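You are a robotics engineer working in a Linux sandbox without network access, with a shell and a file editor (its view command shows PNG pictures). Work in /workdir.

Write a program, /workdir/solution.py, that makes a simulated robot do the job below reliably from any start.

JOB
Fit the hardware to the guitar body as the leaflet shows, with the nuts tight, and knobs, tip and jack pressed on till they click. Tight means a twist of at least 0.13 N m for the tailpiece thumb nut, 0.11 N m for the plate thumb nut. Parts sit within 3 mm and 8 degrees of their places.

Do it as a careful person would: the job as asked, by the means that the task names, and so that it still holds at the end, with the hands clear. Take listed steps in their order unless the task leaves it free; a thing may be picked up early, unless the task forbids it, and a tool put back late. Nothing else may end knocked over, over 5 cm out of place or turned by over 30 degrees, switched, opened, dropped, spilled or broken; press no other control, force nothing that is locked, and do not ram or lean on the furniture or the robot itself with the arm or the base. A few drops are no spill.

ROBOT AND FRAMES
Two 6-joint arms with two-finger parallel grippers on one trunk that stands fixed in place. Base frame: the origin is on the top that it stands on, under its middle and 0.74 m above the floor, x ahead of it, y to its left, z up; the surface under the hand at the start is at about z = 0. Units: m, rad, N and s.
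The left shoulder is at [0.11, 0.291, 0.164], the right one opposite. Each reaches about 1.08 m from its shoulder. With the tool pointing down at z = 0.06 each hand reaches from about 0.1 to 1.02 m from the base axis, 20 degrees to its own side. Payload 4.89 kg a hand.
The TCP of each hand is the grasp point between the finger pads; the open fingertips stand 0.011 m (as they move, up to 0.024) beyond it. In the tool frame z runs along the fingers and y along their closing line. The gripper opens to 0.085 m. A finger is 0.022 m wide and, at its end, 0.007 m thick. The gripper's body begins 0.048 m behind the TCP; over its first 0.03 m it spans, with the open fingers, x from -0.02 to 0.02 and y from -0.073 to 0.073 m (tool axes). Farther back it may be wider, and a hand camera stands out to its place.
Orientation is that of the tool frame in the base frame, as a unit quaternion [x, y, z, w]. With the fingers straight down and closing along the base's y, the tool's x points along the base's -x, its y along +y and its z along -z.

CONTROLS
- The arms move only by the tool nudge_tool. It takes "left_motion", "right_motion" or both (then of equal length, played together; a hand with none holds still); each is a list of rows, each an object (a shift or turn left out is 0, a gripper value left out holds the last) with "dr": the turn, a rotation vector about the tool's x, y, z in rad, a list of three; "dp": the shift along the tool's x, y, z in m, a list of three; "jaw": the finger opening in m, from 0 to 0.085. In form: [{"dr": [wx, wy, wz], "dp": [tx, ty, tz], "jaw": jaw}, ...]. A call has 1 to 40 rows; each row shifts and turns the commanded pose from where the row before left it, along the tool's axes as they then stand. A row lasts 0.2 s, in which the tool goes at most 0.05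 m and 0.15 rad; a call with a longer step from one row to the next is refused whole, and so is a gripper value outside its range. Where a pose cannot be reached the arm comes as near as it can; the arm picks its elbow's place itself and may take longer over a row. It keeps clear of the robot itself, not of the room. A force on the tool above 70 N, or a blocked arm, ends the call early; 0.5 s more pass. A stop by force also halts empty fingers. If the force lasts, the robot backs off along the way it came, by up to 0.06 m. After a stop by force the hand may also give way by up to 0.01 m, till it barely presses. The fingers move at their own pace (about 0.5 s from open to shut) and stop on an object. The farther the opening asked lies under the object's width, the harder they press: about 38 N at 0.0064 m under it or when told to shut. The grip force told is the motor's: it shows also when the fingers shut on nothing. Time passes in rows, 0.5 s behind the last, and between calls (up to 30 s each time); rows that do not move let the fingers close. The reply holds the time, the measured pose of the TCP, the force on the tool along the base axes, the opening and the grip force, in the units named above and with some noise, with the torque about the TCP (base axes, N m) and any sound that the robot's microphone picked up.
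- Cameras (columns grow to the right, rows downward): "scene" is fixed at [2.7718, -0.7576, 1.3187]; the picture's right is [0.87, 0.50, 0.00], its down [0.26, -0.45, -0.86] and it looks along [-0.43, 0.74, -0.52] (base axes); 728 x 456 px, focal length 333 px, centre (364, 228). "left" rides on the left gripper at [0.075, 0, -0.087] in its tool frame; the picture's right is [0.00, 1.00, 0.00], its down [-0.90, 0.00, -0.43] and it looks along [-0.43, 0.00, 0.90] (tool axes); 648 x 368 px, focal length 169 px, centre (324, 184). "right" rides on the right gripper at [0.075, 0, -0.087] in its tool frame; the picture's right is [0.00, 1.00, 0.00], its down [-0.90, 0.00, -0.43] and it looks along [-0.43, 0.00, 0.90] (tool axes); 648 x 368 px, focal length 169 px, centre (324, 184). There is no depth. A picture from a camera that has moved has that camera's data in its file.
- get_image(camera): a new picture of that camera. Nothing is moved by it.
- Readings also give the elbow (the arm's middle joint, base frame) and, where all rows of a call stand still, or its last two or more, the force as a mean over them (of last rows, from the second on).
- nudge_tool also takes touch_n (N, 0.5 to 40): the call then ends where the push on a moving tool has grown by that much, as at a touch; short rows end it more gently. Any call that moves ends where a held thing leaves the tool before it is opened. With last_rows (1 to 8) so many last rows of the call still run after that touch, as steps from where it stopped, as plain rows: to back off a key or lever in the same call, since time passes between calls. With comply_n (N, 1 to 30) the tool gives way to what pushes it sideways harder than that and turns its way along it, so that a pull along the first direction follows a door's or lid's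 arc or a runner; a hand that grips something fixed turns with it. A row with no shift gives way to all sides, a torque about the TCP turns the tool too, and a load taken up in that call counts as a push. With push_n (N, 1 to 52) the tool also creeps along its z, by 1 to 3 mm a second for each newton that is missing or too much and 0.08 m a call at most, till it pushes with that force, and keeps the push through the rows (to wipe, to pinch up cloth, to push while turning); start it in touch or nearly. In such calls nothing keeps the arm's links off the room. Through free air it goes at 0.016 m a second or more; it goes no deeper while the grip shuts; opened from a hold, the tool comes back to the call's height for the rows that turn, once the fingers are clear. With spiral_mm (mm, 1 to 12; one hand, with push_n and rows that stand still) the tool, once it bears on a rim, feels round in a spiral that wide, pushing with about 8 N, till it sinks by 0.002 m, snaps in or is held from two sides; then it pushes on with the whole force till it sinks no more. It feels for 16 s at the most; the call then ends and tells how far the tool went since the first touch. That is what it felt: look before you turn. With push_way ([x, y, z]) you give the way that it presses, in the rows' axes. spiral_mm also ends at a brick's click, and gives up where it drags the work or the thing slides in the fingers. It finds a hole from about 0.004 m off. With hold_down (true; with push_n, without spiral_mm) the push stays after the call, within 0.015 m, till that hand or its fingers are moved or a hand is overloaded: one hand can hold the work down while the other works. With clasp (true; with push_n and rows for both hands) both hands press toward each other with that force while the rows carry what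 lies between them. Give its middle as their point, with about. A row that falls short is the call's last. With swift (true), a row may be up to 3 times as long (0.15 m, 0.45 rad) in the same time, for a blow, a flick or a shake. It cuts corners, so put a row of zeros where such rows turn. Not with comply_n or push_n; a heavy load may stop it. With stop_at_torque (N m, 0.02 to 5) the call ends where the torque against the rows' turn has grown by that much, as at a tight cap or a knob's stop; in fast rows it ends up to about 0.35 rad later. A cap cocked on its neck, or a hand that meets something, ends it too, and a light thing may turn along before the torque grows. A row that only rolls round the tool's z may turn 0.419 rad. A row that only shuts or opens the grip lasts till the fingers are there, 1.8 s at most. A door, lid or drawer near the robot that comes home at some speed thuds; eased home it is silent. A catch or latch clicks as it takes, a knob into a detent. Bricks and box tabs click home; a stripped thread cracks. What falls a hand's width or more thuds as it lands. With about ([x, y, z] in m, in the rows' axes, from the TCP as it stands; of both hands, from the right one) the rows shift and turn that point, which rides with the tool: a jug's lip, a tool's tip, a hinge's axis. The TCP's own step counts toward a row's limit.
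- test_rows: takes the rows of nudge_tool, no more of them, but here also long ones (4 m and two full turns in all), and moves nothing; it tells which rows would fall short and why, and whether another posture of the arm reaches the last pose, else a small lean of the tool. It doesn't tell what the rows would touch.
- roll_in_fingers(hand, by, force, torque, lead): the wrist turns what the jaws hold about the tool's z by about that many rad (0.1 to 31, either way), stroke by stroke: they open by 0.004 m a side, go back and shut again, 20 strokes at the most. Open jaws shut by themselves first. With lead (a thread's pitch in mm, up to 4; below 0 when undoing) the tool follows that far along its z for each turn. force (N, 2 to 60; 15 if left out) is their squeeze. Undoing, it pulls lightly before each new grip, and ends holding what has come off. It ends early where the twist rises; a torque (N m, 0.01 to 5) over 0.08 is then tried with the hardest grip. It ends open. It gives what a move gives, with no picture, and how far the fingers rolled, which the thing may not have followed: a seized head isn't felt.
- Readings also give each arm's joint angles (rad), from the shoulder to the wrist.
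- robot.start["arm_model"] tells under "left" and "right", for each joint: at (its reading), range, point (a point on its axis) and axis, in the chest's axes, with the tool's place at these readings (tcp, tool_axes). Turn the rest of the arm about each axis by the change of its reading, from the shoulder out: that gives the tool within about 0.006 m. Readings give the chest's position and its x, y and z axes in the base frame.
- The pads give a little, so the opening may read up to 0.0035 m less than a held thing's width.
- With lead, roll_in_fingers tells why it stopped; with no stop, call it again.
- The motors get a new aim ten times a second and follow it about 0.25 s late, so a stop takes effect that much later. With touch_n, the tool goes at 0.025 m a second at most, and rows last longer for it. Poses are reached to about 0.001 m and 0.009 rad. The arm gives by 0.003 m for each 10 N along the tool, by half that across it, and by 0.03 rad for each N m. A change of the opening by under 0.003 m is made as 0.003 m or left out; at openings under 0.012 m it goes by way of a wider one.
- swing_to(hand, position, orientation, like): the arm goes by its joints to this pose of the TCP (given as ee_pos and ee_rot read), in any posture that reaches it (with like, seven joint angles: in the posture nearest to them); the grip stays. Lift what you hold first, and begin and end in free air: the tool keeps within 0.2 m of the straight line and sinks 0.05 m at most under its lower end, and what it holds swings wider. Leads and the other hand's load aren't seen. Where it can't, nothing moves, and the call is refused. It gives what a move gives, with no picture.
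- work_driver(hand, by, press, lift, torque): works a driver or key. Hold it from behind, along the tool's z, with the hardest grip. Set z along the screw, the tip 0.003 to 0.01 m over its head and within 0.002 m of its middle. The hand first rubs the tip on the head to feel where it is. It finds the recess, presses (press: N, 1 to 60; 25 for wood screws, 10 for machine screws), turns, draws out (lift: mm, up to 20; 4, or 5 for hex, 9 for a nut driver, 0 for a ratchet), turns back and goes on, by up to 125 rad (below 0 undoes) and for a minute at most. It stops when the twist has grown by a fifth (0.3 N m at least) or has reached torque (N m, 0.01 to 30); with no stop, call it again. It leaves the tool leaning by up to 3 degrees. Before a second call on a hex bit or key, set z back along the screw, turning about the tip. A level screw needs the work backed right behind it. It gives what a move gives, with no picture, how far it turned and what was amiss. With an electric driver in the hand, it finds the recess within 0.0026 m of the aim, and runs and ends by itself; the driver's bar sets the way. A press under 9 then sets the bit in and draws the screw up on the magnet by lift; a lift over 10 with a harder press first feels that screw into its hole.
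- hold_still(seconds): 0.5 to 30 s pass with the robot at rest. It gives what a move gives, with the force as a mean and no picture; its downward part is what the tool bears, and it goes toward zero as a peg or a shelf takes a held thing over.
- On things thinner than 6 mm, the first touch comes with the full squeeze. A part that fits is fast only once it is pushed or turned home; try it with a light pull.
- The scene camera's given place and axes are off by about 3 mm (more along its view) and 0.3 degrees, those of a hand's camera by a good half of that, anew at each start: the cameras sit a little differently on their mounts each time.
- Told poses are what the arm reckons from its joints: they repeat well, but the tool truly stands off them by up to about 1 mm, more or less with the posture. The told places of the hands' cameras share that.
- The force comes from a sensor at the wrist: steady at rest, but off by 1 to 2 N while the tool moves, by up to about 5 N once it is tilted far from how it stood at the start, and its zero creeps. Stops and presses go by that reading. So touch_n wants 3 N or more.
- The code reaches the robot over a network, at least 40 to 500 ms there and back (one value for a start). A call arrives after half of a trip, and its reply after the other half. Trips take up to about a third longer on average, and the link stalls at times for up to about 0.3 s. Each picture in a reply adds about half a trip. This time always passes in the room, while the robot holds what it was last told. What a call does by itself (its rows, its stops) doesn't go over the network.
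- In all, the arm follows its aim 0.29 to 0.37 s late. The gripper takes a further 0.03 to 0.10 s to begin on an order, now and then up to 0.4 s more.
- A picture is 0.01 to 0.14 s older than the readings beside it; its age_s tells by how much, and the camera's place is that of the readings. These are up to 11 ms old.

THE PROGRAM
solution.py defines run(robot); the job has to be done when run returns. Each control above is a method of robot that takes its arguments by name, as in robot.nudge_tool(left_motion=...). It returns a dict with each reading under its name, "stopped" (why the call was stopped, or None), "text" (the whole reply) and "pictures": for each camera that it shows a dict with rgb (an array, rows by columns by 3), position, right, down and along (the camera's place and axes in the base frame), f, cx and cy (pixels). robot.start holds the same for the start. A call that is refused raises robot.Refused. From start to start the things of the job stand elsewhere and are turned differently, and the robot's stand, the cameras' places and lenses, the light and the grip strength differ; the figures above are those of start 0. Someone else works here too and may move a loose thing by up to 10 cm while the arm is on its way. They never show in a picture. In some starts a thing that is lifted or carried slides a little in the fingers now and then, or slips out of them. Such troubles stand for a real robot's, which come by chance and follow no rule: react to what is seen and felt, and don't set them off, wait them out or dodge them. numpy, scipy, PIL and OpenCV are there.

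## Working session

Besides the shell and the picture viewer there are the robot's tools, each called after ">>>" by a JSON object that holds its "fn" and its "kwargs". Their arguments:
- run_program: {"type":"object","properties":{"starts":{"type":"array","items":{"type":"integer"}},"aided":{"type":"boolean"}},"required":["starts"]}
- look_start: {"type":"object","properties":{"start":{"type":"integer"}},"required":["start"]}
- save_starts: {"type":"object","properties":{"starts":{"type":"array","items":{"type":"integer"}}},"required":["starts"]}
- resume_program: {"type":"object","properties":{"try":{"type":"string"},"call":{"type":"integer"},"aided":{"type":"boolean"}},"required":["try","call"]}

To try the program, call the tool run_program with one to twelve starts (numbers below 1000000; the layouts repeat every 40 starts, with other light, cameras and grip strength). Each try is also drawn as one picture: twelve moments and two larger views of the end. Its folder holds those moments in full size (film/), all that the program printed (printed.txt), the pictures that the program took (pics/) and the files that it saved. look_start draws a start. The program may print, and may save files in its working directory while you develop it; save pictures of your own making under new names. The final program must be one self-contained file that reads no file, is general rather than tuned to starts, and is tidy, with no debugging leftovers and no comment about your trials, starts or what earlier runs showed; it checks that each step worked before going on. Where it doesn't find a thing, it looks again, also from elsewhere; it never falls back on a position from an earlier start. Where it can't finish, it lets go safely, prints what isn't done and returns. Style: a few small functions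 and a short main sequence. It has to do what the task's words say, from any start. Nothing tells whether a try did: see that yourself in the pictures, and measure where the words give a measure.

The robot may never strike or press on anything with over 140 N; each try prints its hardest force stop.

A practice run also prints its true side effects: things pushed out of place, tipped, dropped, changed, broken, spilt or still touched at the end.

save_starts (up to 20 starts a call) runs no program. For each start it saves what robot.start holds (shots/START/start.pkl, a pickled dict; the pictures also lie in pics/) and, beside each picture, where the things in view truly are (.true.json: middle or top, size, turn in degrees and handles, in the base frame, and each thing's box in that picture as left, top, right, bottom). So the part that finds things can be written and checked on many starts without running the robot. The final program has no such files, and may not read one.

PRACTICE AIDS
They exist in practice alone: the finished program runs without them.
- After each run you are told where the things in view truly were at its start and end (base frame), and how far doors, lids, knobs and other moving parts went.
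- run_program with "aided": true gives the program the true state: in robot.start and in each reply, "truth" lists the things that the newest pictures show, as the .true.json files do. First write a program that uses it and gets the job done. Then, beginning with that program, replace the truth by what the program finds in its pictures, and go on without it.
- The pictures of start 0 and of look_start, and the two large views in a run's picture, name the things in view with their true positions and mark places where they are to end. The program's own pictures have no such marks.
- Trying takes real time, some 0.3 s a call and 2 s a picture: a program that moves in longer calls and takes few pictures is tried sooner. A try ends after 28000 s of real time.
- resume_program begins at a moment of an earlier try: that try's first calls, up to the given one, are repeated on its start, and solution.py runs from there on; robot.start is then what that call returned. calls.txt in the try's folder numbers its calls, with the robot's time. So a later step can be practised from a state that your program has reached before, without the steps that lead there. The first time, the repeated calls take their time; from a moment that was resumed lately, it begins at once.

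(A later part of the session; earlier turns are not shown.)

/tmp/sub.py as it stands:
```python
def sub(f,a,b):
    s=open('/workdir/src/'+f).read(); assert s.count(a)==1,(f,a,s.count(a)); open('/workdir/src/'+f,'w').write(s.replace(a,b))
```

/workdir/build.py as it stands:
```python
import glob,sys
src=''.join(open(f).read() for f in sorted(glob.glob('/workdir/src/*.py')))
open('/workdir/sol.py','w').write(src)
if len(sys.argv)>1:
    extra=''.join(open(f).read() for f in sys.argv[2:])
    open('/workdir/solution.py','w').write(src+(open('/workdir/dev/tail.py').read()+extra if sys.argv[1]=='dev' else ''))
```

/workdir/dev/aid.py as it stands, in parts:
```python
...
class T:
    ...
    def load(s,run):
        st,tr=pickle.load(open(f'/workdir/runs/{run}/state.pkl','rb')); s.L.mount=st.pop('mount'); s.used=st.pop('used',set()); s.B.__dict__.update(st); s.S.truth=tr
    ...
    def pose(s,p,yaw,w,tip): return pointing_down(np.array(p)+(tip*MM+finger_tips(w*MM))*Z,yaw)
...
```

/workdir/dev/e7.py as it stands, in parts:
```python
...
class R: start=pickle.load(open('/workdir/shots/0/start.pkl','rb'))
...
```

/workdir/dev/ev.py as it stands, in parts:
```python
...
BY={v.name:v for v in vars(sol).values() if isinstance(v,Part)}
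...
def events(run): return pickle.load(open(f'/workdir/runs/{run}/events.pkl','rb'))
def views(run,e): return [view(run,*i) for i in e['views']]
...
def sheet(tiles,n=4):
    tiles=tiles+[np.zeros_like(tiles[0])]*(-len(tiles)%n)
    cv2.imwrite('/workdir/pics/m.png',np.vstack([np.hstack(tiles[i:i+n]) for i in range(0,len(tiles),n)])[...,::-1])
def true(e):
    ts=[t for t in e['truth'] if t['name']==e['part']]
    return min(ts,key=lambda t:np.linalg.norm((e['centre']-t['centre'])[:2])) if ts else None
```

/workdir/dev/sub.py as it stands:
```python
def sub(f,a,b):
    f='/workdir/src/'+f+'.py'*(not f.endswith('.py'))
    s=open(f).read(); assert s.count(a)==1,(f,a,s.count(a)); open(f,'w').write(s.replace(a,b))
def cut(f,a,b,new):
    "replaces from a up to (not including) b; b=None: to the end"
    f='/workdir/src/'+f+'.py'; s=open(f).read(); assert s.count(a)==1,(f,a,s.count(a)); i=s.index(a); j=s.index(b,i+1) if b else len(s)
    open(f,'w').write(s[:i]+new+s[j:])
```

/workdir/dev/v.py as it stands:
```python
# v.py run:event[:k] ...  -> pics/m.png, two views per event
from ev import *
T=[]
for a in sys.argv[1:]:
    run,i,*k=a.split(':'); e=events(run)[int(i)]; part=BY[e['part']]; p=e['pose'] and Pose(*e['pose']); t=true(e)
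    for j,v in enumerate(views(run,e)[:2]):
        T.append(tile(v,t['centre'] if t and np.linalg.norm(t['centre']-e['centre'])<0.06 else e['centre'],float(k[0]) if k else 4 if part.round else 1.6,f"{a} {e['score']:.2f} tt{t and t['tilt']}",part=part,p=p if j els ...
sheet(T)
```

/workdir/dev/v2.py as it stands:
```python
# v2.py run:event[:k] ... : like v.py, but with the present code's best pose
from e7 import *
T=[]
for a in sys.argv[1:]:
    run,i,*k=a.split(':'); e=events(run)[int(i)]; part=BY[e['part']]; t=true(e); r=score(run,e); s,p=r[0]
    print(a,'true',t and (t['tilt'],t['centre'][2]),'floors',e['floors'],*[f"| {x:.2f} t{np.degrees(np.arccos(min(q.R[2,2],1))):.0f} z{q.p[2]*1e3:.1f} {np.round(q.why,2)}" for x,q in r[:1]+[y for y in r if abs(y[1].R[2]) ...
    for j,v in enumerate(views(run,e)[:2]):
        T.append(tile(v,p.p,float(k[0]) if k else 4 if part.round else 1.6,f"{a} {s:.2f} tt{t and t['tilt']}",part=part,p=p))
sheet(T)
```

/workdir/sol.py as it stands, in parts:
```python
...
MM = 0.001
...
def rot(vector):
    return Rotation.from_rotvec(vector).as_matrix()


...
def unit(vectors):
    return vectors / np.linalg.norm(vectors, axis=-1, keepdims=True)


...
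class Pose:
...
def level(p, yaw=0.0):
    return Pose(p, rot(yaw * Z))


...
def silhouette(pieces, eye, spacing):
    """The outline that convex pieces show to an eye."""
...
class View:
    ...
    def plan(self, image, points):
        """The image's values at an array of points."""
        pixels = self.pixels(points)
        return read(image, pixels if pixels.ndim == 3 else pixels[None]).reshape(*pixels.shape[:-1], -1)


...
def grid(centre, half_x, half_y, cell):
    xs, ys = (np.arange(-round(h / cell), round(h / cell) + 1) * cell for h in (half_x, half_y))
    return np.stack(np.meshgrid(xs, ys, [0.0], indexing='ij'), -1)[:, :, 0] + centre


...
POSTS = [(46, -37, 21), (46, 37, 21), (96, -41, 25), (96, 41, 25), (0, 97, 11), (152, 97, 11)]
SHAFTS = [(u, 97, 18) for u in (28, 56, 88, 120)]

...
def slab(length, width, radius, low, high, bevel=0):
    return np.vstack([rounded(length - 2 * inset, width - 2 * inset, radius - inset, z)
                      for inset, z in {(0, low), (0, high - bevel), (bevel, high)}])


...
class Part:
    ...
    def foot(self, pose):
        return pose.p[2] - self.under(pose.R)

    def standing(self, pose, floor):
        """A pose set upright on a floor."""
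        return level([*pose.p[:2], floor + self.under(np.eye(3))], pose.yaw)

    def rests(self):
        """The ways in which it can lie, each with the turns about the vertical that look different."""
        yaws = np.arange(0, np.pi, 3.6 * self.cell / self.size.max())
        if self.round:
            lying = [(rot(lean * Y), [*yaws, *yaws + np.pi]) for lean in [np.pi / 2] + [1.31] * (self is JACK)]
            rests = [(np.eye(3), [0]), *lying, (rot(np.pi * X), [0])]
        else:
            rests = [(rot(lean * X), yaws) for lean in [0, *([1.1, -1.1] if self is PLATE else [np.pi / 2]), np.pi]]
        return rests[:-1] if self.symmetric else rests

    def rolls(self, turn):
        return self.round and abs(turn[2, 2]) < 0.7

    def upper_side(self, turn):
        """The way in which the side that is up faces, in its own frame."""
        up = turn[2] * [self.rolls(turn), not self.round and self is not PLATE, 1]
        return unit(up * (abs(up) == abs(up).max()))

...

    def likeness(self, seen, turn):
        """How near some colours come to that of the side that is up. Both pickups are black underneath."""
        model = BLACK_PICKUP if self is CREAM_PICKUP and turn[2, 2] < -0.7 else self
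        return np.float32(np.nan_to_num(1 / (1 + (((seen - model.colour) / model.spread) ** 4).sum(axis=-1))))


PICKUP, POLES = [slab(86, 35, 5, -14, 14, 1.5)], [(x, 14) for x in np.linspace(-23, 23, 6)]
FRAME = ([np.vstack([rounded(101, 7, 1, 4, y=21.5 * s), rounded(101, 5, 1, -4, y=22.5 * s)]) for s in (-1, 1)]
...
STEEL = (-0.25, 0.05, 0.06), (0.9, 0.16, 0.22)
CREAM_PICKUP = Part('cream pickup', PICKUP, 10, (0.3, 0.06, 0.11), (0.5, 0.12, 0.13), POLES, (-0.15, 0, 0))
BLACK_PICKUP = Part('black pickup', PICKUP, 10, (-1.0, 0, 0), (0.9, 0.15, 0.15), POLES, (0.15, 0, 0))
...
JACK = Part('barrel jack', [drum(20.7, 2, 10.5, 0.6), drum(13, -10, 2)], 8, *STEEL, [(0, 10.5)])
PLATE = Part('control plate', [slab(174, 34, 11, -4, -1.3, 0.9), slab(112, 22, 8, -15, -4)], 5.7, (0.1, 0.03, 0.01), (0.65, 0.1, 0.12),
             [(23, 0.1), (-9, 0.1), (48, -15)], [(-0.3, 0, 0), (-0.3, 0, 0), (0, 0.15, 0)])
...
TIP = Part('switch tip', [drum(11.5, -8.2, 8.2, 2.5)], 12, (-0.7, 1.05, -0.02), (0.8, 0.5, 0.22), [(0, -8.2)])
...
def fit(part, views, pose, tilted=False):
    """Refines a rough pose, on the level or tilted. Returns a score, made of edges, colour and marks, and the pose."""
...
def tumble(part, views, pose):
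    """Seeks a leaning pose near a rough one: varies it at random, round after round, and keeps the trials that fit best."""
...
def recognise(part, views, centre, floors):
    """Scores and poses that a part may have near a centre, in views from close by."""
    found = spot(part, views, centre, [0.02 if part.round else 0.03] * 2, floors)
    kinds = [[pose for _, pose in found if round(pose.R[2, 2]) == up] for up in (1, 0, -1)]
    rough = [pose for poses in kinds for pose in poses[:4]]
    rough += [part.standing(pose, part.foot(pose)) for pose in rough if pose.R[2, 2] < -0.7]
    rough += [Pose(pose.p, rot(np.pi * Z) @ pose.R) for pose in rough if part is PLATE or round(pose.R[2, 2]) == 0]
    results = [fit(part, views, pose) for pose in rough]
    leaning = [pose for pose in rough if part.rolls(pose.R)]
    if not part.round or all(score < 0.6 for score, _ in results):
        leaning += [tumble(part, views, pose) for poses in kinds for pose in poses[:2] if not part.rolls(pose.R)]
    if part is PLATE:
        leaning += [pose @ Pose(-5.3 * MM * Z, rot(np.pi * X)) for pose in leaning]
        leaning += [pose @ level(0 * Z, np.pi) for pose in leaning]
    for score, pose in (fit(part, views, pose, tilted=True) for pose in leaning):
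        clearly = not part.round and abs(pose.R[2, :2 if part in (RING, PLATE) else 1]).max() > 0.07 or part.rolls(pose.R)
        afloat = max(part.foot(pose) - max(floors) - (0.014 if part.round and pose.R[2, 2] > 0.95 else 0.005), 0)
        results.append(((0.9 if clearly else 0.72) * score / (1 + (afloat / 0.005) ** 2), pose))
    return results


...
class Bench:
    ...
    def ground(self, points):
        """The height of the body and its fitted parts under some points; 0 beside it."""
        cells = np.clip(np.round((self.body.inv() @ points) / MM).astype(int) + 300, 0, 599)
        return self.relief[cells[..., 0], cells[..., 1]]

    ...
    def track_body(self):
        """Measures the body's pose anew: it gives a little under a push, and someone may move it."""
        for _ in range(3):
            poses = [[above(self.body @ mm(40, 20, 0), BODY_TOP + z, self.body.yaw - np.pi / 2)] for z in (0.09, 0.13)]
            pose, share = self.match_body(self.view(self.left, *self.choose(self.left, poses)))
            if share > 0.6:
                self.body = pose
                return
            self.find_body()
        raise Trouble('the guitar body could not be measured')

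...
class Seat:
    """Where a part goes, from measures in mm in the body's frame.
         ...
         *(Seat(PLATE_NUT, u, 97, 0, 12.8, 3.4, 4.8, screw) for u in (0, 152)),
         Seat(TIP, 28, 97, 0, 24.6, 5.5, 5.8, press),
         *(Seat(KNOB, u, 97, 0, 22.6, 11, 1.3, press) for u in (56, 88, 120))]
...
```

```bash
cd /workdir; for r in 1 15 25 36 5; do echo "-- $r"; grep -E "^#|left the tool" runs/031_start$r/log.txt | grep -B9 -A5 dragged | sed -E 's/^# //; s/  +/ /g' | cut -c1-110 | tr '\n' '|'; echo; grep -B4 dragged runs/031_start$r/log.txt | grep nudge | cut -c1-150; done
```

```text
-- 1
367 TROUBLE a part slipped from the fingers [533. -4. 120.]|375 see 16 0.19 /0.14 [-244. 52. -33.] tilt 44 [0.8 0.9 0. ] e[ 2. -0. 3.] tt135|387 sight 9 +--+-|391 see 17 0.28 /0.25 [-242. 54. -37.] tilt 135 [0.8 1. 0.2] e[ 0. 2. -1.] tt135|396 see 18 0.02 /0.18 [-99. -4. 19.] tilt 90 [0.3 0.7 0. ] e[ 55. 146. 56.] tt135|400 see 19 0.02 /0.12 [-97. -4. 19.] tilt 0 [0.2 0.7 0.2] e[ 55. 147. 56.] tt135|405 see 20 0.28 /0.24 [-242. 54. -37.] tilt 135 [0.8 0.9 0.2] e[ 0. 2. -0.] tt135|410 see 21 0.04 /0.10 [-169. -21. 7.] tilt 0 [0.3 0.7 0.7] e[73. 76. 44.] tt135|413 touch -3.1|415 dragged [-4. 8. 0.]|419 see 22 0.30 /0.24 [-252. 38. -36.] tilt 0 [0.8 0.9 0. ] e[1. 1. 0.] tt90|431 sight 10 +----|435 see 23 0.19 /0.20 [-252. 38. -36.] tilt 0 [0.7 0.8 0. ] e[1. 1. 0.] tt90|440 see 24 0.06 /0.12 [-95. -4. 19.] tilt 0 [0.4 0.8 0. ] e[ 40. 159. 56.] tt90|444 see 25 0.09 /0.13 [-96. -5. 20.] tilt 0 [0.5 0.7 0.1] e[ 41. 157. 57.] tt90|
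413 t929 nudge r [547.3 -41.1  27.5] 45.3 [-0.5 -0.1] f [0.1 0.1 0.5] w0.0 g31 {'touch_n': 5} TOUCH r19 
414 t931 nudge r [544.8 -30.4  23.7] 45.3 [-0.5 -0.2] f [ 0.7 -2.7  4.9] w0.0 g30 {'push_n': 4}  
415 t932 nudge r [544.5 -30.3  71.4] 45.3 f [ 0.5 -0.2  0.1] w0.0 g30   
-- 15
197 sight 3 ++++-|202 see 7 0.85 /0.22 [-406. 196. -39.] tilt 0 e[ 0. 2. -0.] tt0|204 touch 8.0|205 TROUBLE the fingers did not close on a part |213 see 8 0.78 /0.28 [-406. 196. -39.] tilt 0 e[ 0. 2. -0.] tt0|215 touch 20.8|216 TROUBLE the fingers did not close on a part |224 see 9 1.05 /0.29 [-406. 196. -39.] tilt 0 e[ 0. 2. -0.] tt0|226 touch 0.0|228 dragged [-9. 9. 0.]|232 see 10 1.02 /0.31 [-400. 200. -39.] tilt 0 e[ 0. 2. -0.] tt0|234 touch 2.2|237 pick r 6.4 at [ 0. -21. -3.]|239 touch 3.6|241 relaid|
226 t515 nudge r [ 378.1 -105.4   32. ] 79.3 f [-0.2  0.  -0.8] w0.0 g33 {'touch_n': 5} TOUCH r20 
227 t517 nudge r [369.8 -98.3  32.1] 79.3 f [ 1.4 -0.8  4.1] w0.0 g33 {'push_n': 4}  
228 t518 nudge r [368.7 -97.5  79.6] 79.3 f [ 0.   0.3 -1.5] w0.0 g32   
-- 25
214 sight 3 +++-+|219 see 10 0.83 /0.28 [-359. 198. -34.] tilt 8 e[ 1. -1. -0.] tt9|221 touch 2.4|224 TROUBLE the fingers did not close on a part |232 see 11 0.95 /0.40 [-363. 210. -40.] tilt 0 e[ 0. -1. -0.] tt0|234 touch 6.6|235 TROUBLE the fingers did not close on a part |243 see 12 0.92 /0.07 [-363. 210. -40.] tilt 0 e[ 0. -1. -0.] tt0|245 touch -0.2|247 dragged [-7. 9. 0.]|251 see 13 1.00 /0.12 [-354. 216. -40.] tilt 0 e[ 1. 0. -0.] tt0|253 touch 1.7|256 pick r 6.4 at [ 0. -21. -3.]|258 touch 3.1|260 relaid|
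245 t597 nudge r [388.1 -17.2  31.8] -84.2 f [-0.5 -0.6  0.4] w0.0 g30 {'touch_n': 5} TOUCH r20 
246 t600 nudge r [382.5  -8.4  31.8] -84.3 f [ 1.9 -1.4  4.4] w0.0 g30 {'push_n': 4}  
247 t601 nudge r [381.5  -7.8  80. ] -84.2 f [ 0.2 -0.4 -0.3] w0.0 g31   
-- 36
354 see 17 0.04 /0.09 [-366. 210. -28.] tilt 158 [0.3 0.8 0.2] e[-138. 115. 9.] tt0|356 touch 6.9|360 TROUBLE the fingers did not close on a part |371 leaflet [186. 121.] -> [180. 14.]|378 see 18 0.53 /0.15 [-477. 71. -36.] tilt 0 e[-0. 1. 0.] tt0|380 touch 6.9|384 TROUBLE the fingers did not close on a part |392 see 19 0.60 /0.24 [-477. 71. -36.] tilt 0 e[-0. 1. 0.] tt0|394 touch 4.1|396 dragged [ -5. -12. 0.]|400 see 20 0.27 /0.18 [-486. 76. -36.] tilt 0 [0.6 0.8 1.3] e[-2. 3. 0.] tt0|412 sight 8 +----|416 see 21 0.25 /0.14 [-485. 75. -36.] tilt 0 [0.5 0.8 1.3] e[-1. 4. 0.] tt0|420 see 22 0.10 /0.05 [-465. 138. -37.] tilt 90 [0.4 0.8 0.8] e[-63. 25. -0.] tt0|424 see 23 0.09 /0.04 [-483. 76. -39.] tilt 156 [0.5 0.9 0.2] e[-1. 6. -2.] tt0|
394 t905 nudge r [ 499.  -181.    38.1] -82.0 f [0.1 0.3 1.1] w0.0 g28 {'touch_n': 5} TOUCH r18 
395 t908 nudge r [ 495.2 -191.6   38. ] -82.0 f [-0.1  2.5  4.8] w0.0 g26 {'push_n': 4}  
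396 t909 nudge r [ 494.9 -192.2   85.8] -82.0 f [-0.1  0.2  0.2] w0.0 g28   
-- 5
613 measure 0.95|615 touch 8.6|616 TROUBLE the fingers did not close on a part |622 see 41 1.19 /0.15 [297. -4. -29.] tilt 0 e[ 0. -1. -1.] tt0|624 measure 0.95|626 touch 8.4|627 TROUBLE the fingers did not close on a part |633 see 42 1.12 /0.16 [297. -4. -29.] tilt 0 e[ 0. -2. -1.] tt0|635 touch -0.3|637 dragged [ 1. 12. 0.]|641 see 43 1.11 /0.21 [309. -3. -29.] tilt 0 e[ 0. -0. -1.] tt0|643 measure 0.95|645 touch 2.7|648 pick l 17.6 at [ 0. 0. -1.]|650 check 0.93 [0.2 0.3]|
635 t1446 nudge l [573.4 641.6  42.8] 0.2 f [-0.1  0.   0.6] w0.0 g25 {'touch_n': 5} TOUCH r21 
636 t1448 nudge l [572.4 653.1  42.8] 0.2 f [-0.2 -3.1  5. ] w0.0 g24 {'push_n': 4}  
637 t1449 nudge l [573.  653.9  91.6] 0.2 f [-0.7 -0.2 -0.2] w0.0 g28   
```

```bash
cd /workdir/dev; cat > t27.py <<'E'
from e7 import *
T=[]
for a in ['031_start31:48','031_start31:50','031_start31:56','031_start31:17']:
    run,i=a.split(':'); e=events(run)[int(i)]; t=true(e); V=views(run,e); print(t)
    for v in V:
        c=np.array(t['centre'])+0.014*Z
        P=level(c,np.radians(t['yaw']+90)); G=P@grid(0,0.06,0.03,0.2*MM)
        im=np.clip(np.nan_to_num(v.plan(v.rgb,G))*1.3,0,255).astype(np.uint8).transpose(1,0,2).copy()
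        for k in range(0,601,50): im[:6,k]=255
        for k in range(0,301,50): im[k,:6]=255
        cv2.rectangle(im,(300-215,150-87),(300+215,150+88),(0,255,0),1)
        T.append(im)
sheet(T[:6],2)
E
python3 t27.py
```

```text
{'name': 'cream pickup', 'centre': [0.531, 0.12, 0.058], 'size': [0.035, 0.086, 0.028], 'yaw': 180.0, 'tilt': 180, 'foot_top_z': [0.044, 0.072]}
{'name': 'cream pickup', 'centre': [0.531, 0.12, 0.058], 'size': [0.035, 0.086, 0.028], 'yaw': 180.0, 'tilt': 180, 'foot_top_z': [0.044, 0.072]}
{'name': 'cream pickup', 'centre': [0.581, 0.262, 0.058], 'size': [0.035, 0.086, 0.028], 'yaw': 98.0, 'tilt': 180, 'foot_top_z': [0.044, 0.072]}
{'name': 'cream pickup', 'centre': [0.585, -0.02, 0.014], 'size': [0.035, 0.086, 0.028], 'yaw': 112.0, 'tilt': 180, 'foot_top_z': [0.0, 0.028]}
```

View /workdir/pics/m.png

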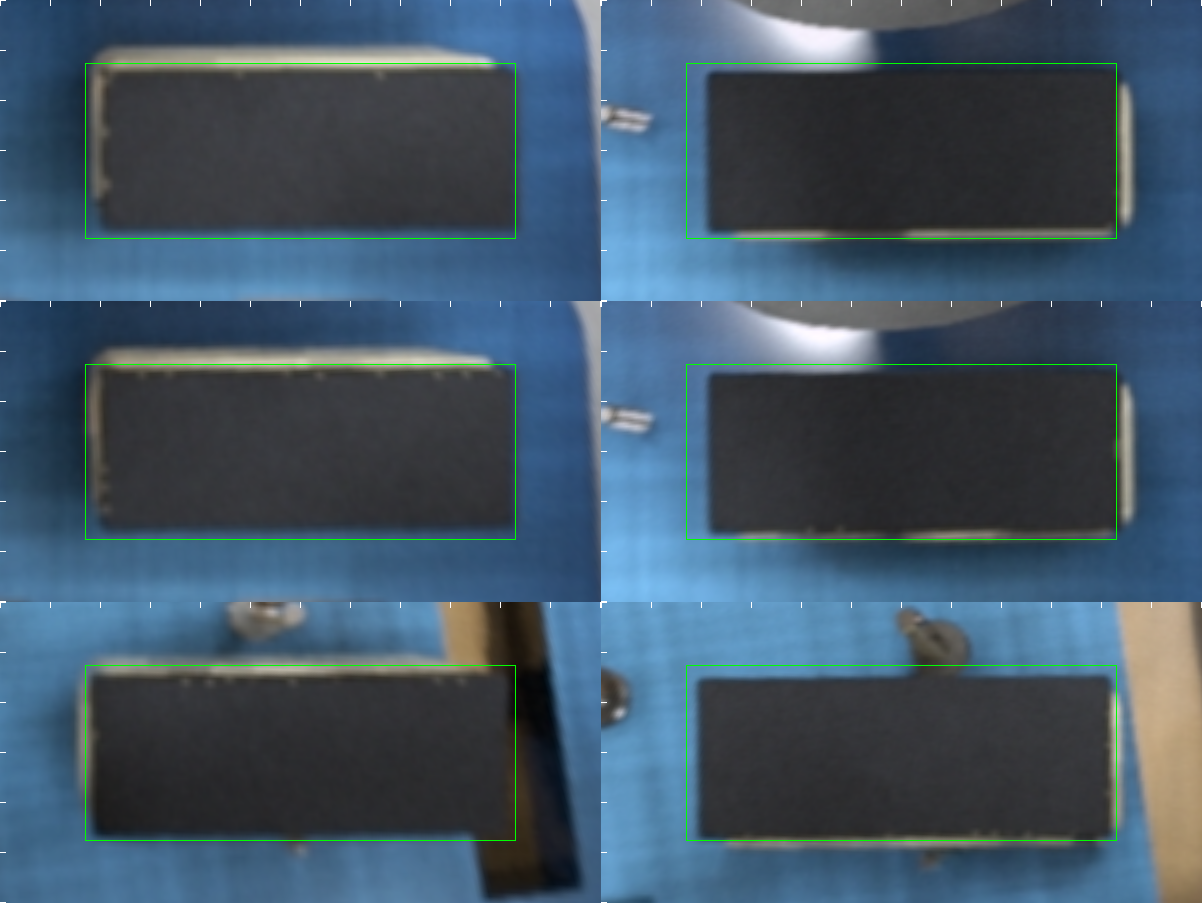

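```bash
cd /workdir/dev; cat > t28.py <<'E'
from e7 import *
T=[]
for r in sorted(glob.glob('/workdir/runs/03*_start*/events.pkl')):
    run=r.split('/')[-2]; got=set()
    for i,e in enumerate(events(run)):
        t=true(e)
        if t and 'pickup' in e['part'] and 'ring' not in e['part'] and t['tilt']>15 and np.linalg.norm((e['centre']-t['centre'])[:2])<0.03 and (e['part'],t['tilt']) not in got:
            got.add((e['part'],t['tilt'])); print(f'{run}:{i}',e['part'],t['tilt'],round(e['score'],2))
            if 50<t['tilt']<130:
                for v in views(run,e)[:2]:
                    P=level(np.array(t['centre'])+0.0175*Z,e['pose'] and Pose(*e['pose']).yaw); G=P@grid(0,0.06,0.03,0.2*MM)
                    im=np.clip(np.nan_to_num(v.plan(v.rgb,G))*1.3,0,255).astype(np.uint8).transpose(1,0,2).copy()
                    for k in range(0,301,25): im[k,:6]=255
                    T.append(im)
sheet(T[:6],2)
E
python3 t28.py
```

```text
030_start25:4 cream pickup 180 0
030_start5:5 cream pickup 90 0.25
031_start31:4 cream pickup 180 0.22
031_start39:5 cream pickup 57 0.08
```

View /workdir/pics/m.png

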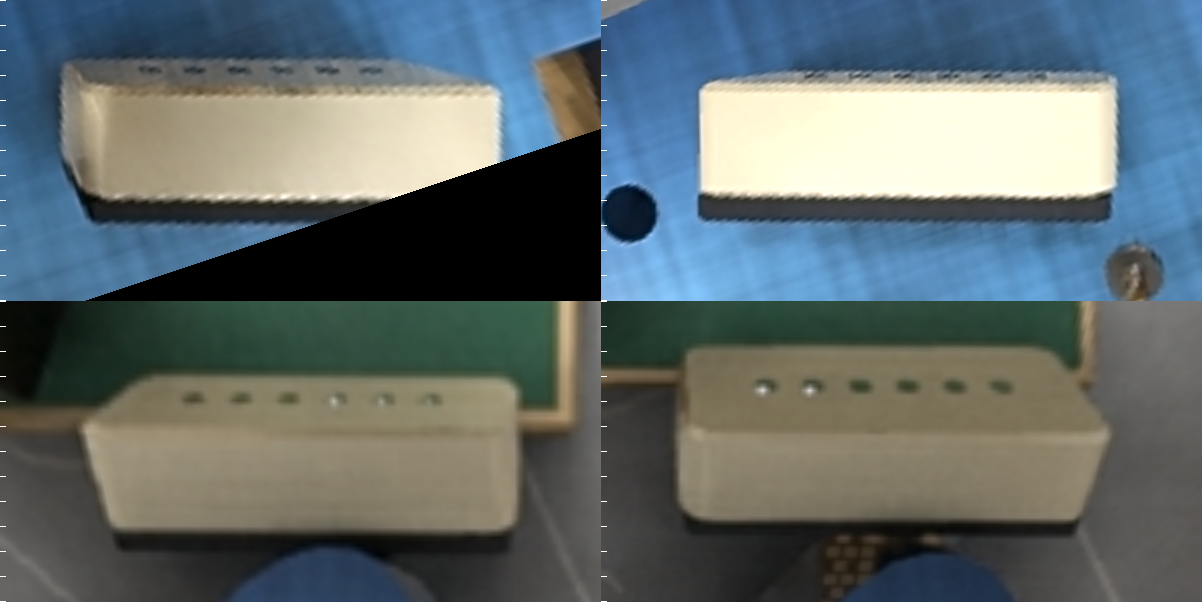

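```bash
cd /workdir/dev; cat > /tmp/p1.py <<'E'
from sub import *
sub('h_fit',"Seat(TIP, 28, 97","Seat(TIP, 29, 97")
sub('c_body',"for u in (28, 56, 88, 120)","for u in (29, 56, 88, 120)")
sub('e_bench',"            if share > 0.6:\n                self.body = pose","            if share > 0.5:\n                self.body = pose")
sub('d_parts',"PICKUP, POLES = [slab(86, 35, 5, -14, 14, 1.5)], [(x, 14) for x in np.linspace(-23, 23, 6)]",
 "PICKUP = [slab(86, 35, 5, -9, 14, 1.5), slab(82, 31.5, 0.2, -14, -9)]      # the cover and its black base\nPOLES = [(x, 14) for x in np.linspace(-23, 23, 6)]")
sub('d_parts',"""            rests = [(rot(lean * X), yaws) for lean in [0, *([1.1, -1.1] if self is PLATE else [np.pi / 2]), np.pi]]
""","""            leans = [63, -63] if self is PLATE else [45, -45, 90, -90, 135, -135] if self.pieces is PICKUP else [90]
            rests = [(rot(lean * X), yaws) for lean in np.radians([0, *leans, 180])]
""")
cut('d_parts',"    def upper_side(self, turn):","    def likeness",'''    def askew(self, turn):
        """Whether it is a thick part that has no flat side up."""
        return self.rolls(turn) or self.pieces is PICKUP and abs(turn[2, 1:]).max() < 0.8

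    def upper_side(self, turn):
        """The way in which the side that is up faces, in its own frame."""
        up = turn[2] * [self.rolls(turn), not self.round and self is not PLATE, 1]
        return unit(up if self.askew(turn) and not self.round else up * (abs(up) == abs(up).max()))

    def edges(self, turn, eye=None, pieces=None):
        """The edges that show best: the rim of the side that is up, or the silhouette if it lies askew."""
        over = 0.25 * self.upper_side(turn)
        eye, spacing, inverted = over if eye is None else eye, 1.3 * self.cell, over[2] < -0.24
        if self is JACK and inverted:
            return silhouette(self.pieces, eye, spacing) + silhouette(self.pieces[1:], over, spacing)
        pieces = self.pieces[:1] if self is PLATE else self.pieces[1:] if self.pieces is PICKUP and inverted else pieces or self.pieces
        return silhouette(pieces, eye if self.askew(turn) else over, spacing)

    def face(self, turn):
        """Points on the side that is up, as it is turned. Only there its own colour shows: steep sides mirror the ground."""
        if self.rolls(turn):
            points = np.vstack([piece * [1, 1, 0.5] + piece[:, 2].mean() / 2 * Z for piece in self.pieces])
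            return points[unit(points * [1, 1, 0]) @ turn[2] > 0.8] @ turn.T
        rim, up = self.edges(turn, pieces=self.pieces is PICKUP and PICKUP[:1]), self.upper_side(turn)
        inset = 8.5 * MM if self is PLATE and up[2] > 0 else min(2.5 * MM, self.size[1] / 6)
        return (rim.points - inset * np.cross(rim.ways, up)) @ turn.T

''')
sub('d_parts',"self is CREAM_PICKUP and turn[2, 2] < -0.7 else self","self is CREAM_PICKUP and turn[2, 2] < -0.8 else self")
cut('d_parts',"    kinds = [[pose for _, pose in found","    if part is PLATE:\n        leaning +=",'''    kinds = [[pose for _, pose in found if round(1.7 * pose.R[2, 2]) == up] for up in range(-2, 3)]
    rough = [pose for poses in kinds for pose in poses[:4]]
    rough += [part.standing(pose, part.foot(pose)) for pose in rough if pose.R[2, 2] < -0.9]
    rough += [Pose(pose.p, rot(np.pi * Z) @ pose.R) for pose in rough if part is PLATE or abs(pose.R[2, 2]) < 0.5]
    results = [fit(part, views, pose) for pose in rough]
    leaning = [pose for pose in rough if part.askew(pose.R)]
    if not part.round or all(score < 0.6 for score, _ in results):
        leaning += [tumble(part, views, pose) for poses in kinds for pose in poses[:2] if not part.askew(pose.R)]
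''')
sub('d_parts',".max() > 0.07 or part.rolls(pose.R)",".max() > 0.07 or part.askew(pose.R)")
E
python3 /tmp/p1.py; cd ..; python3 build.py; cd dev; time OMP_NUM_THREADS=1 python3 v2.py 031_start31:17 031_start31:48 031_start31:50 031_start31:56 031_start39:5 031_start39:18 031_start39:46 030_start5:5 030_start25:4 031_start39:12 031_start39:16 031_start31:0
```

```text
031_start31:17 true (180, 0.014) floors [0.    0.009] | 0.39 t180 z14.0 [0.68 1.   0.5 ] | 0.39 t180 z14.0 [0.68 1.   0.5 ]
031_start31:48 true (180, 0.058) floors [0.0435] | 0.30 t171 z54.5 [0.73 0.94 0.5 ] | 0.13 tnan z57.5 [0.46 0.76 0.5 ]
031_start31:50 true (180, 0.058) floors [0.0435 0.0279] | 0.15 t170 z53.7 [0.81 0.95 0.5 ] | 0.15 t180 z57.5 [0.5  0.71 0.5 ]
031_start31:56 true (180, 0.058) floors [0.0435 0.0279] | 0.11 t171 z53.9 [0.7  0.94 0.5 ] | 0.05 t180 z41.9 [0.46 0.89 0.5 ]
031_start39:5 true (57, 0.023) floors [0.     0.0435 0.009 ] | 0.09 t43 z30.5 [0.56 0.33 2.5 ] | 0.08 t90 z17.5 [0.56 0.3  0.5 ]
031_start39:18 true (57, 0.023) floors [0.     0.0435 0.009 ] | 0.13 t45 z27.2 [0.61 0.35 1.53] | 0.05 t90 z17.5 [0.46 0.29 0.5 ]
031_start39:46 true (57, 0.023) floors [0.     0.0435 0.009 ] | 0.11 t45 z28.1 [0.55 0.45 1.54] | 0.07 t180 z14.0 [0.52 0.3  0.5 ]
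030_start5:5 true (90, 0.061) floors [0.0435 0.0585] | 0.15 t114 z64.6 [0.56 0.8  0.5 ] | 0.09 t180 z57.5 [0.46 0.54 0.5 ]
030_start25:4 true (180, 0.014) floors [0.     0.0435 0.009 ] | 0.42 t173 z12.7 [0.85 0.97 0.5 ] | 0.34 t180 z14.0 [0.65 0.96 0.5 ]
031_start39:12 true (0, 0.023) floors [ 0.      0.009  -0.0176] | 0.24 t7 z3.1 [0.97 0.57 2.61] | 0.11 t90 z17.5 [0.51 0.52 0.5 ]
031_start39:16 true (57, 0.023) floors [0.    0.009] | 0.46 t180 z23.0 [0.76 0.96 0.5 ] | 0.46 t180 z23.0 [0.76 0.96 0.5 ]
031_start31:0 true (0, 0.023) floors [0.    0.009] | 0.89 t0 z23.0 [0.83 0.98 4.1 ] | 0.89 t0 z23.0 [0.83 0.98 4.1 ]Traceback (most recent call last):
  File "/tmp/p1.py", line 2, in <module>
    sub('h_fit',"Seat(TIP, 28, 97","Seat(TIP, 29, 97")
    ~~~^^^^^^^^^^^^^^^^^^^^^^^^^^^^^^^^^^^^^^^^^^^^^^^
  File "/tmp/sub.py", line 2, in sub
    s=open('/workdir/src/'+f).read(); assert s.count(a)==1,(f,a,s.count(a)); open('/workdir/src/'+f,'w').write(s.replace(a,b))
      ~~~~^^^^^^^^^^^^^^^^^^^
FileNotFoundError: [Errno 2] No such file or directory: '/workdir/src/h_fit'

real	0m35.565s
user	0m34.726s
sys	0m0.467s
```

View /workdir/pics/m.png

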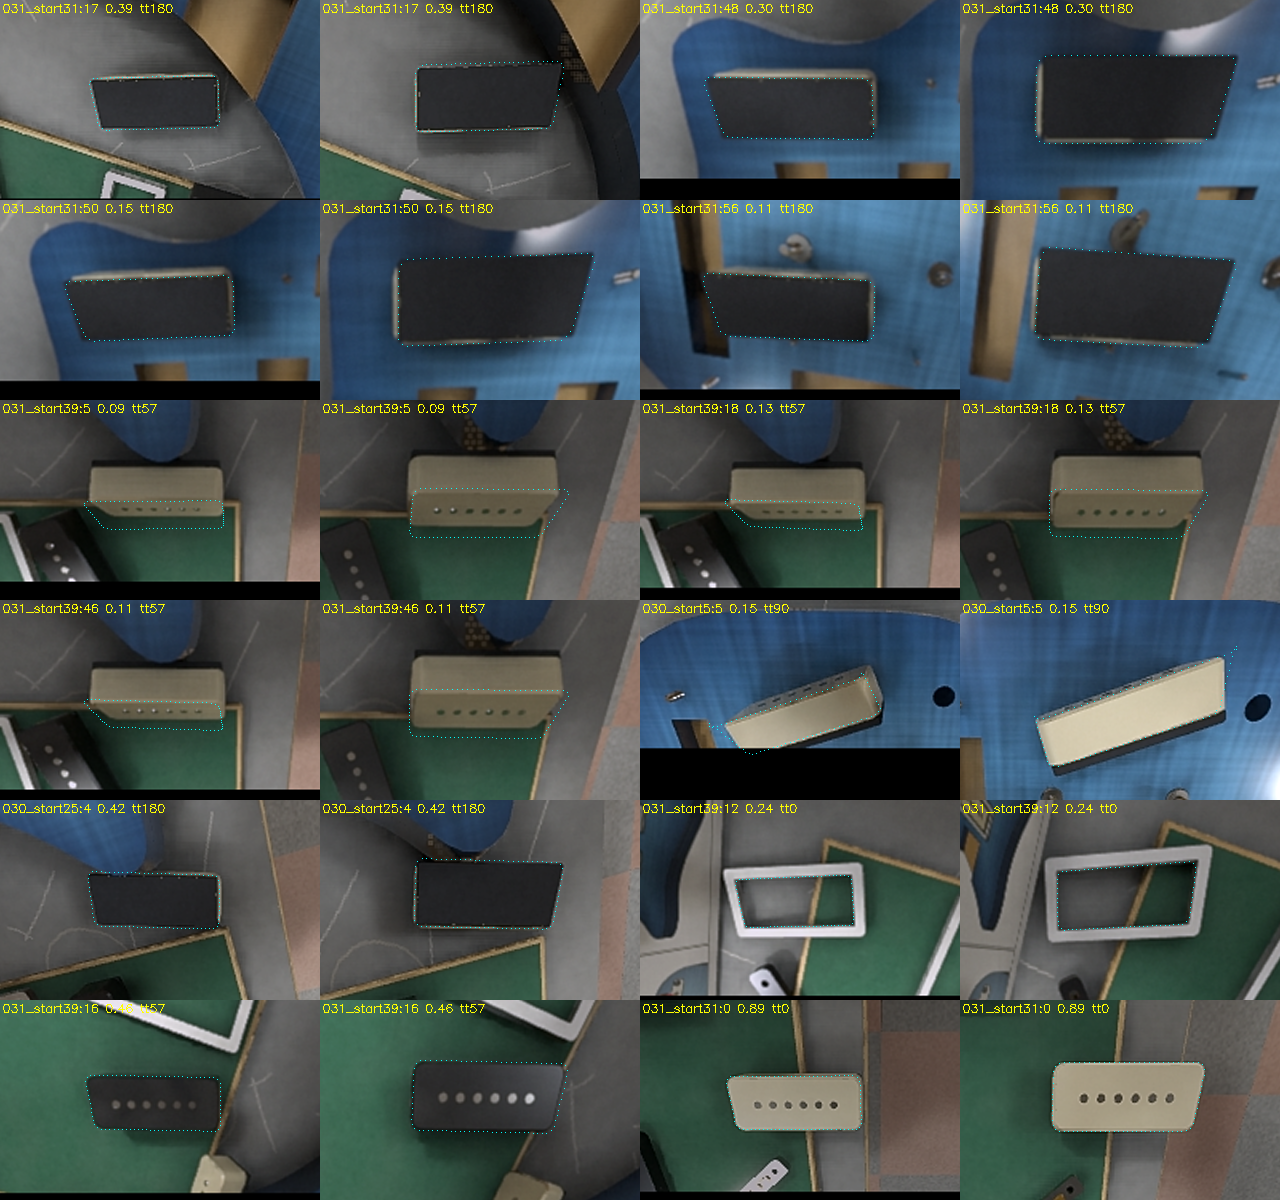

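```bash
rm -f /tmp/sub.py; cd /workdir/dev; PYTHONPATH=/workdir/dev python3 /tmp/p1.py; cd ..; python3 build.py; cd dev; OMP_NUM_THREADS=1 python3 v2.py 031_start31:17 031_start31:48 031_start31:50 031_start31:56 031_start39:5 031_start39:18 031_start39:46 030_start5:5 030_start25:4 031_start39:12 031_start39:16 031_start31:0 | cut -c1-170
python3 - <<'E'
from e7 import *
for a in ['031_start39:5','030_start5:5','031_start31:0','031_start39:0']:
    run,i=a.split(':'); e=events(run)[int(i)]; t=true(e)
    for v in views(run,e): print(a,np.nanmedian(v.plan(v.colours,grid(np.array(t['centre']),.008,.008,2*MM)),axis=(0,1)).round(2))
E
```

```text
031_start31:17 true (180, 0.014) floors [0.    0.009] | 0.68 t180 z14.0 [0.91 0.99 0.5 ] | 0.68 t180 z14.0 [0.91 0.99 0.5 ]
031_start31:48 true (180, 0.058) floors [0.0435] | 0.76 t180 z57.5 [0.97 0.96 0.5 ] | 0.76 t180 z57.5 [0.97 0.96 0.5 ]
031_start31:50 true (180, 0.058) floors [0.0435 0.0279] | 0.60 t180 z57.5 [0.87 0.96 0.5 ] | 0.60 t180 z57.5 [0.87 0.96 0.5 ]
031_start31:56 true (180, 0.058) floors [0.0435 0.0279] | 0.67 t180 z57.5 [0.91 0.98 0.5 ] | 0.67 t180 z57.5 [0.91 0.98 0.5 ]
031_start39:5 true (57, 0.023) floors [0.     0.0435 0.009 ] | 0.17 t56 z22.0 [0.81 0.32 1.83] | 0.06 t90 z17.5 [0.48 0.31 0.5 ]
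031_start39:18 true (57, 0.023) floors [0.     0.0435 0.009 ] | 0.16 t56 z22.2 [0.8 0.3 2.2] | 0.04 t90 z17.5 [0.37 0.35 0.5 ]
031_start39:46 true (57, 0.023) floors [0.     0.0435 0.009 ] | 0.19 t55 z22.9 [0.82 0.35 1.62] | 0.06 t90 z17.5 [0.41 0.4  0.5 ]
030_start5:5 true (90, 0.061) floors [0.0435 0.0585] | 0.34 t90 z61.0 [0.69 0.85 0.5 ] | 0.34 t90 z61.0 [0.69 0.85 0.5 ]
030_start25:4 true (180, 0.014) floors [0.     0.0435 0.009 ] | 0.56 t180 z14.0 [0.83 0.99 0.5 ] | 0.56 t180 z14.0 [0.83 0.99 0.5 ]
031_start39:12 true (0, 0.023) floors [ 0.      0.009  -0.0176] | 0.23 t7 z3.1 [0.97 0.57 2.62] | 0.13 t90 z17.5 [0.56 0.5  0.5 ]
031_start39:16 true (57, 0.023) floors [0.    0.009] | 0.32 t180 z23.0 [0.63 0.97 0.5 ] | 0.32 t180 z23.0 [0.63 0.97 0.5 ]
031_start31:0 true (0, 0.023) floors [0.    0.009] | 0.89 t0 z23.0 [0.83 0.98 4.1 ] | 0.89 t0 z23.0 [0.83 0.98 4.1 ]
031_start39:5 [-0.25  0.06  0.16]
031_start39:5 [-0.29  0.07  0.18]
030_start5:5 [0.   0.05 0.16]
030_start5:5 [0.41 0.04 0.13]
031_start31:0 [0.1  0.04 0.13]
031_start31:0 [0.15 0.06 0.16]
031_start39:0 [-0.1   0.07  0.18]
031_start39:0 [-0.09  0.07  0.18]
```

```bash
cd /workdir/dev; cat > t29.py <<'E'
from e7 import *
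C={}
for r in sorted(glob.glob('/workdir/runs/0[23][019]_start*/events.pkl')):
    run=r.split('/')[-2]
    if int(run[:3])<29: continue
    n={}
    for i,e in enumerate(events(run)):
        t=true(e); part=BY[e['part']]
        if not(t and e['pose'] and np.linalg.norm(e['pose'][0]-t['centre'])<0.005): continue
        p=Pose(*e['pose']); tl=np.degrees(np.arccos(np.clip(p.R[2,2],-1,1)))
        if abs(tl-t['tilt'])>15: continue
        k=(part.name,int(round(t['tilt']/90))); n[k]=n.get(k,0)+1
        if n[k]>2: continue
        for v in views(run,e)[:2]: C.setdefault(k,[]).append(np.nanmedian(v.plan(v.colours,p.p+part.face(p.R)),axis=0))
for k in sorted(C):
    a=np.array(C[k]); part=BY[k[0]]; l=part.likeness(a,rot(k[1]*np.pi/2*X))
    print(f'{k[0]:20s}',k[1],len(a),*[np.nanpercentile(a[:,j],[1,50,99]).round(2) for j in range(3)],'model',part.colour,part.spread,'like',np.percentile(l,[0,10]).round(2))
E
OMP_NUM_THREADS=1 python3 t29.py
```

```text
barrel jack          0 52 [-0.65 -0.26  0.47] [-0.02  0.05  0.09] [-0.03  0.06  0.12] model [-0.25  0.05  0.06] [0.9  0.16 0.22] like [0.67 0.78]
barrel jack          1 68 [-0.63 -0.33 -0.03] [0.02 0.07 0.15] [0.02 0.08 0.2 ] model [-0.25  0.05  0.06] [0.9  0.16 0.22] like [0.75 0.87]
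barrel jack          2 16 [-0.78 -0.14  0.52] [0.   0.05 0.09] [-0.03  0.06  0.14] model [-0.25  0.05  0.06] [0.9  0.16 0.22] like [0.62 0.73]
black pickup         0 118 [-1.29 -1.04 -0.63] [-0.03 -0.    0.02] [-0.04 -0.    0.04] model [-1.  0.  0.] [0.9  0.15 0.15] like [0.96 0.99]
bridge collar        0 116 [-0.87 -0.49  0.16] [0.19 0.24 0.29] [0.72 0.76 0.82] model [-0.2   0.23  0.7 ] [0.9  0.14 0.35] like [0.76 0.83]
bridge collar        1 4 [-0.8  -0.69 -0.56] [0.24 0.26 0.27] [0.67 0.75 0.78] model [-0.2   0.23  0.7 ] [0.9  0.14 0.35] like [0.83 0.85]
control plate        0 70 [-0.09  0.15  0.41] [0.01 0.03 0.04] [0.01 0.04 0.05] model [0.1  0.03 0.01] [0.65 0.1  0.12] like [0.93 0.98]
cream pickup         0 114 [-0.08  0.23  0.48] [0.   0.05 0.07] [0.   0.14 0.18] model [0.3  0.06 0.11] [0.5  0.12 0.13] like [0.61 0.85]
cream pickup         1 4 [0.01 0.14 0.37] [0.04 0.04 0.06] [0.12 0.13 0.16] model [0.3  0.06 0.11] [0.5  0.12 0.13] like [0.88 0.9 ]
cream pickup         2 4 [-0.99 -0.9  -0.83] [-0.02 -0.01 -0.01] [-0.05 -0.05 -0.04] model [0.3  0.06 0.11] [0.5  0.12 0.13] like [0.98 0.98]
guitar bridge        0 104 [-0.82 -0.56  0.3 ] [-0.01  0.05  0.09] [-0.01  0.09  0.14] model [-0.35  0.08  0.3 ] [0.9  0.17 0.45] like [0.58 0.84]
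guitar bridge        1 36 [-0.87 -0.49  0.19] [0.   0.06 0.1 ] [0.   0.09 0.13] model [-0.35  0.08  0.3 ] [0.9  0.17 0.45] like [0.74 0.79]
guitar bridge        2 8 [-0.7  -0.44  0.07] [-0.01  0.06  0.16] [0.01 0.16 0.23] model [-0.35  0.08  0.3 ] [0.9  0.17 0.45] like [0.75 0.87]
guitar knob          0 92 [-0.64 -0.29 -0.09] [0.39 0.43 0.47] [0.87 0.97 1.03] model [-0.3   0.46  0.9 ] [0.7  0.2  0.45] like [0.9  0.98]
guitar knob          1 44 [-0.74 -0.17  0.13] [0.34 0.41 0.45] [0.35 0.62 0.94] model [-0.3   0.46  0.9 ] [0.7  0.2  0.45] like [0.29 0.47]
guitar knob          2 10 [-0.47 -0.24 -0.03] [0.38 0.42 0.47] [0.79 0.92 0.99] model [-0.3   0.46  0.9 ] [0.7  0.2  0.45] like [0.97 0.97]
pickup ring          0 120 [0.03 0.37 0.63] [0.   0.01 0.06] [-0.06 -0.01  0.02] model [ 0.45  0.02 -0.01] [0.5 0.1 0.1] like [0.55 0.96]
plate thumb nut      0 84 [-1.74 -1.27 -0.67] [-0.06 -0.    0.07] [-0.09 -0.04  0.04] model [-1.4   0.02 -0.02] [0.85 0.2  0.2 ] like [0.58 0.72]
plate thumb nut      1 8 [-1.47 -1.07 -0.97] [-0.07 -0.04  0.  ] [-0.1  -0.05 -0.  ] model [-1.4   0.02 -0.02] [0.85 0.2  0.2 ] like [0.92 0.92]
switch tip           0 18 [-0.88 -0.59 -0.39] [1.06 1.11 1.26] [-0.14 -0.04  0.01] model [-0.7   1.05 -0.02] [0.8  0.5  0.22] like [0.89 0.91]
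switch tip           1 42 [-0.75 -0.47 -0.12] [0.67 1.   1.18] [-0.08 -0.04 -0.01] model [-0.7   1.05 -0.02] [0.8  0.5  0.22] like [0.67 0.82]
switch tip           2 6 [-1.6  -0.56 -0.39] [-0.12  1.01  1.23] [-0.35 -0.09  0.05] model [-0.7   1.05 -0.02] [0.8  0.5  0.22] like [0.03 0.03]
tailpiece            0 104 [-1.57 -1.21 -0.58] [-0.06 -0.01  0.02] [-0.09 -0.04  0.01] model [-1.15 -0.02 -0.02] [0.85 0.15 0.15] like [0.78 0.94]
tailpiece            1 18 [-1.59 -1.13 -0.39] [-0.04 -0.01  0.03] [-0.1  -0.05  0.01] model [-1.15 -0.02 -0.02] [0.85 0.15 0.15] like [0.53 0.9 ]
tailpiece thumb nut  0 114 [-0.69 -0.22  0.42] [-0.01  0.05  0.09] [-0.02  0.06  0.12] model [-0.25  0.05  0.06] [0.9  0.16 0.22] like [0.71 0.94]
tailpiece thumb nut  1 20 [-0.97 -0.26  0.09] [0.01 0.04 0.1 ] [-0.03  0.04  0.12] model [-0.25  0.05  0.06] [0.9  0.16 0.22] like [0.71 0.78]
```

```bash
cd /workdir/dev; python3 - <<'E'
from sub import *
sub('d_parts',"(0.3, 0.06, 0.11), (0.5, 0.12, 0.13)","(0.15, 0.05, 0.14), (0.7, 0.12, 0.12)")
E
cd ..; python3 build.py; cd dev; cat > t30.py <<'E'
from e7 import *
T=[]
for a in sys.argv[1:]:
    run,i,j=a.split(':'); S=pickle.load(open(f'/workdir/runs/{run}/sights.pkl','rb')); A,B=S[int(i)],S[int(j)]
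    VA,VB=views(run,A),views(run,B); t=[np.array(t['centre']) for t in B['truth'] if t['tilt']>15 ] or [np.array(B['truth'][0]['centre'])]; t=t[0]
    k=np.argmin([np.linalg.norm((v.camera.p+[0.02,0,0]-t)[:2]*[2,1]) for v in VB]); old,new=VA[k],VB[k]
    print(a,((old.camera.p-new.camera.p)*1e3).round(1),t)
    G=grid([new.camera.p[0]+0.02,new.camera.p[1],0.015],0.13,0.2,2*MM)
    def edges(v):
        im=cv2.GaussianBlur(v.colours,(0,0),0.9)
        return np.linalg.norm(np.gradient(v.plan(im,G)*[1,1.7,1.7],axis=(0,1)),axis=(0,3))
    e0,e1=edges(old),edges(new)
    fresh=np.nan_to_num(e1-1.2*cv2.dilate(np.nan_to_num(e0,nan=9),np.ones((5,5)))).clip(0)
    pa,pb=(np.nan_to_num(v.plan(v.colours,G))*np.float32([1,1.7,1.7]) for v in (old,new)); K=np.ones((5,5))
    out=np.linalg.norm(np.maximum(np.maximum(cv2.erode(pa,K)-pb,pb-cv2.dilate(pa,K)),0),axis=2)
    g=lambda x:np.repeat(np.uint8(np.clip(x*255,0,255))[...,None],3,2)
    row=[np.uint8(np.clip(np.nan_to_num(v.plan(v.rgb,G)),0,255)) for v in (old,new)]+[g(fresh/0.1),g(out/0.4)]
    T+=[cv2.resize(x,None,fx=1.5,fy=1.5) for x in row]
sheet(T)
E
grep -h " sight " ../runs/031_start1/log.txt | tail -22 | tr '\n' '|'; python3 t30.py 031_start31:0:3 031_start39:0:3 031_start32:7:17 
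```

```text
# 387 sight 9 +--+-|# 431 sight 10 +----|# 478 sight 11 +----|# 533 sight 12 ++---|# 579 sight 13 +----|# 623 sight 14 +---------|# 684 sight 15 ----------|# 724 sight 16 ----------|# 776 sight 17 ----------|# 830 sight 18 ----------|# 882 sight 19 ----------|# 937 sight 20 ----------|# 977 sight 21 ++---|# 1037 sight 22 ++---|# 1085 sight 23 +----|# 1132 sight 24 -|# 1174 sight 25 +++--|# 1201 sight 26 +++|# 1237 sight 27 +--|# 1274 sight 28 --|# 1294 sight 29 +--|# 1358 sight 30 +++|031_start31:0:3 [0.4 1.1 1.2] [ 0.585 -0.02   0.014]
031_start39:0:3 [-1.5 -0.9 -0.8] [0.678 0.031 0.023]
031_start32:7:17 [   4.3 -169.5   42.9] [0.662 0.465 0.009]
```

```bash
cd /workdir/dev; python3 - <<'E'
import pickle
for run in ['031_start32','030_start17','030_start36','030_start31','030_start1']:
    S=pickle.load(open(f'/workdir/runs/{run}/sights.pkl','rb')); last=None; o=[]
    for i,s in enumerate(S):
        if len(s['views'])==6 and s['centre'][1]-s['body'][0][1]>0.3 and s['centre'][1]-s['body'][0][1]<0.4 and s['views'][0][0]!=last:
            last=s['views'][0][0]; o.append(f"{i}:{s['part'][-6:]}{sorted({t['tilt'] for t in s['truth']})}")
    print(run,o[:8])
E
```

```text
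031_start32 ['5:collar[0]', '9:collar[0]', '17:mb nut[0, 148]', '32:r knob[0]']
030_start17 ['8:collar[0]', '21:mb nut[0, 90]', '24:mb nut[0, 90]', '27:mb nut[0, 90]', '37:ch tip[]', '43:ch tip[]']
030_start36 ['4:collar[0]', '24:mb nut[0, 90]', '29:mb nut[0]', '35:mb nut[0]']
030_start31 ['7:collar[0]', '15:collar[0, 90]', '23:collar[0, 90]', '40:mb nut[0, 90]']
030_start1 ['6:collar[0]', '17:l jack[180]', '21:l jack[180]', '24:l jack[144]', '31:mb nut[0]']
```

```bash
cd /workdir/dev; python3 t30.py 031_start31:0:3 031_start39:0:3 031_start32:9:17 030_start17:8:21 030_start36:4:24 030_start31:7:15
```

```text
031_start31:0:3 [0.4 1.1 1.2] [ 0.585 -0.02   0.014]
031_start39:0:3 [-1.5 -0.9 -0.8] [0.678 0.031 0.023]
031_start32:9:17 [-1.  -0.3  0.1] [0.662 0.465 0.009]
030_start17:8:21 [-1.2 -1.1 -0. ] [0.539 0.512 0.009]
030_start36:4:24 [ 0.2  1.4 -0.6] [0.651 0.519 0.009]
030_start31:7:15 [-0.6  0.9  1.3] [0.744 0.488 0.016]
```

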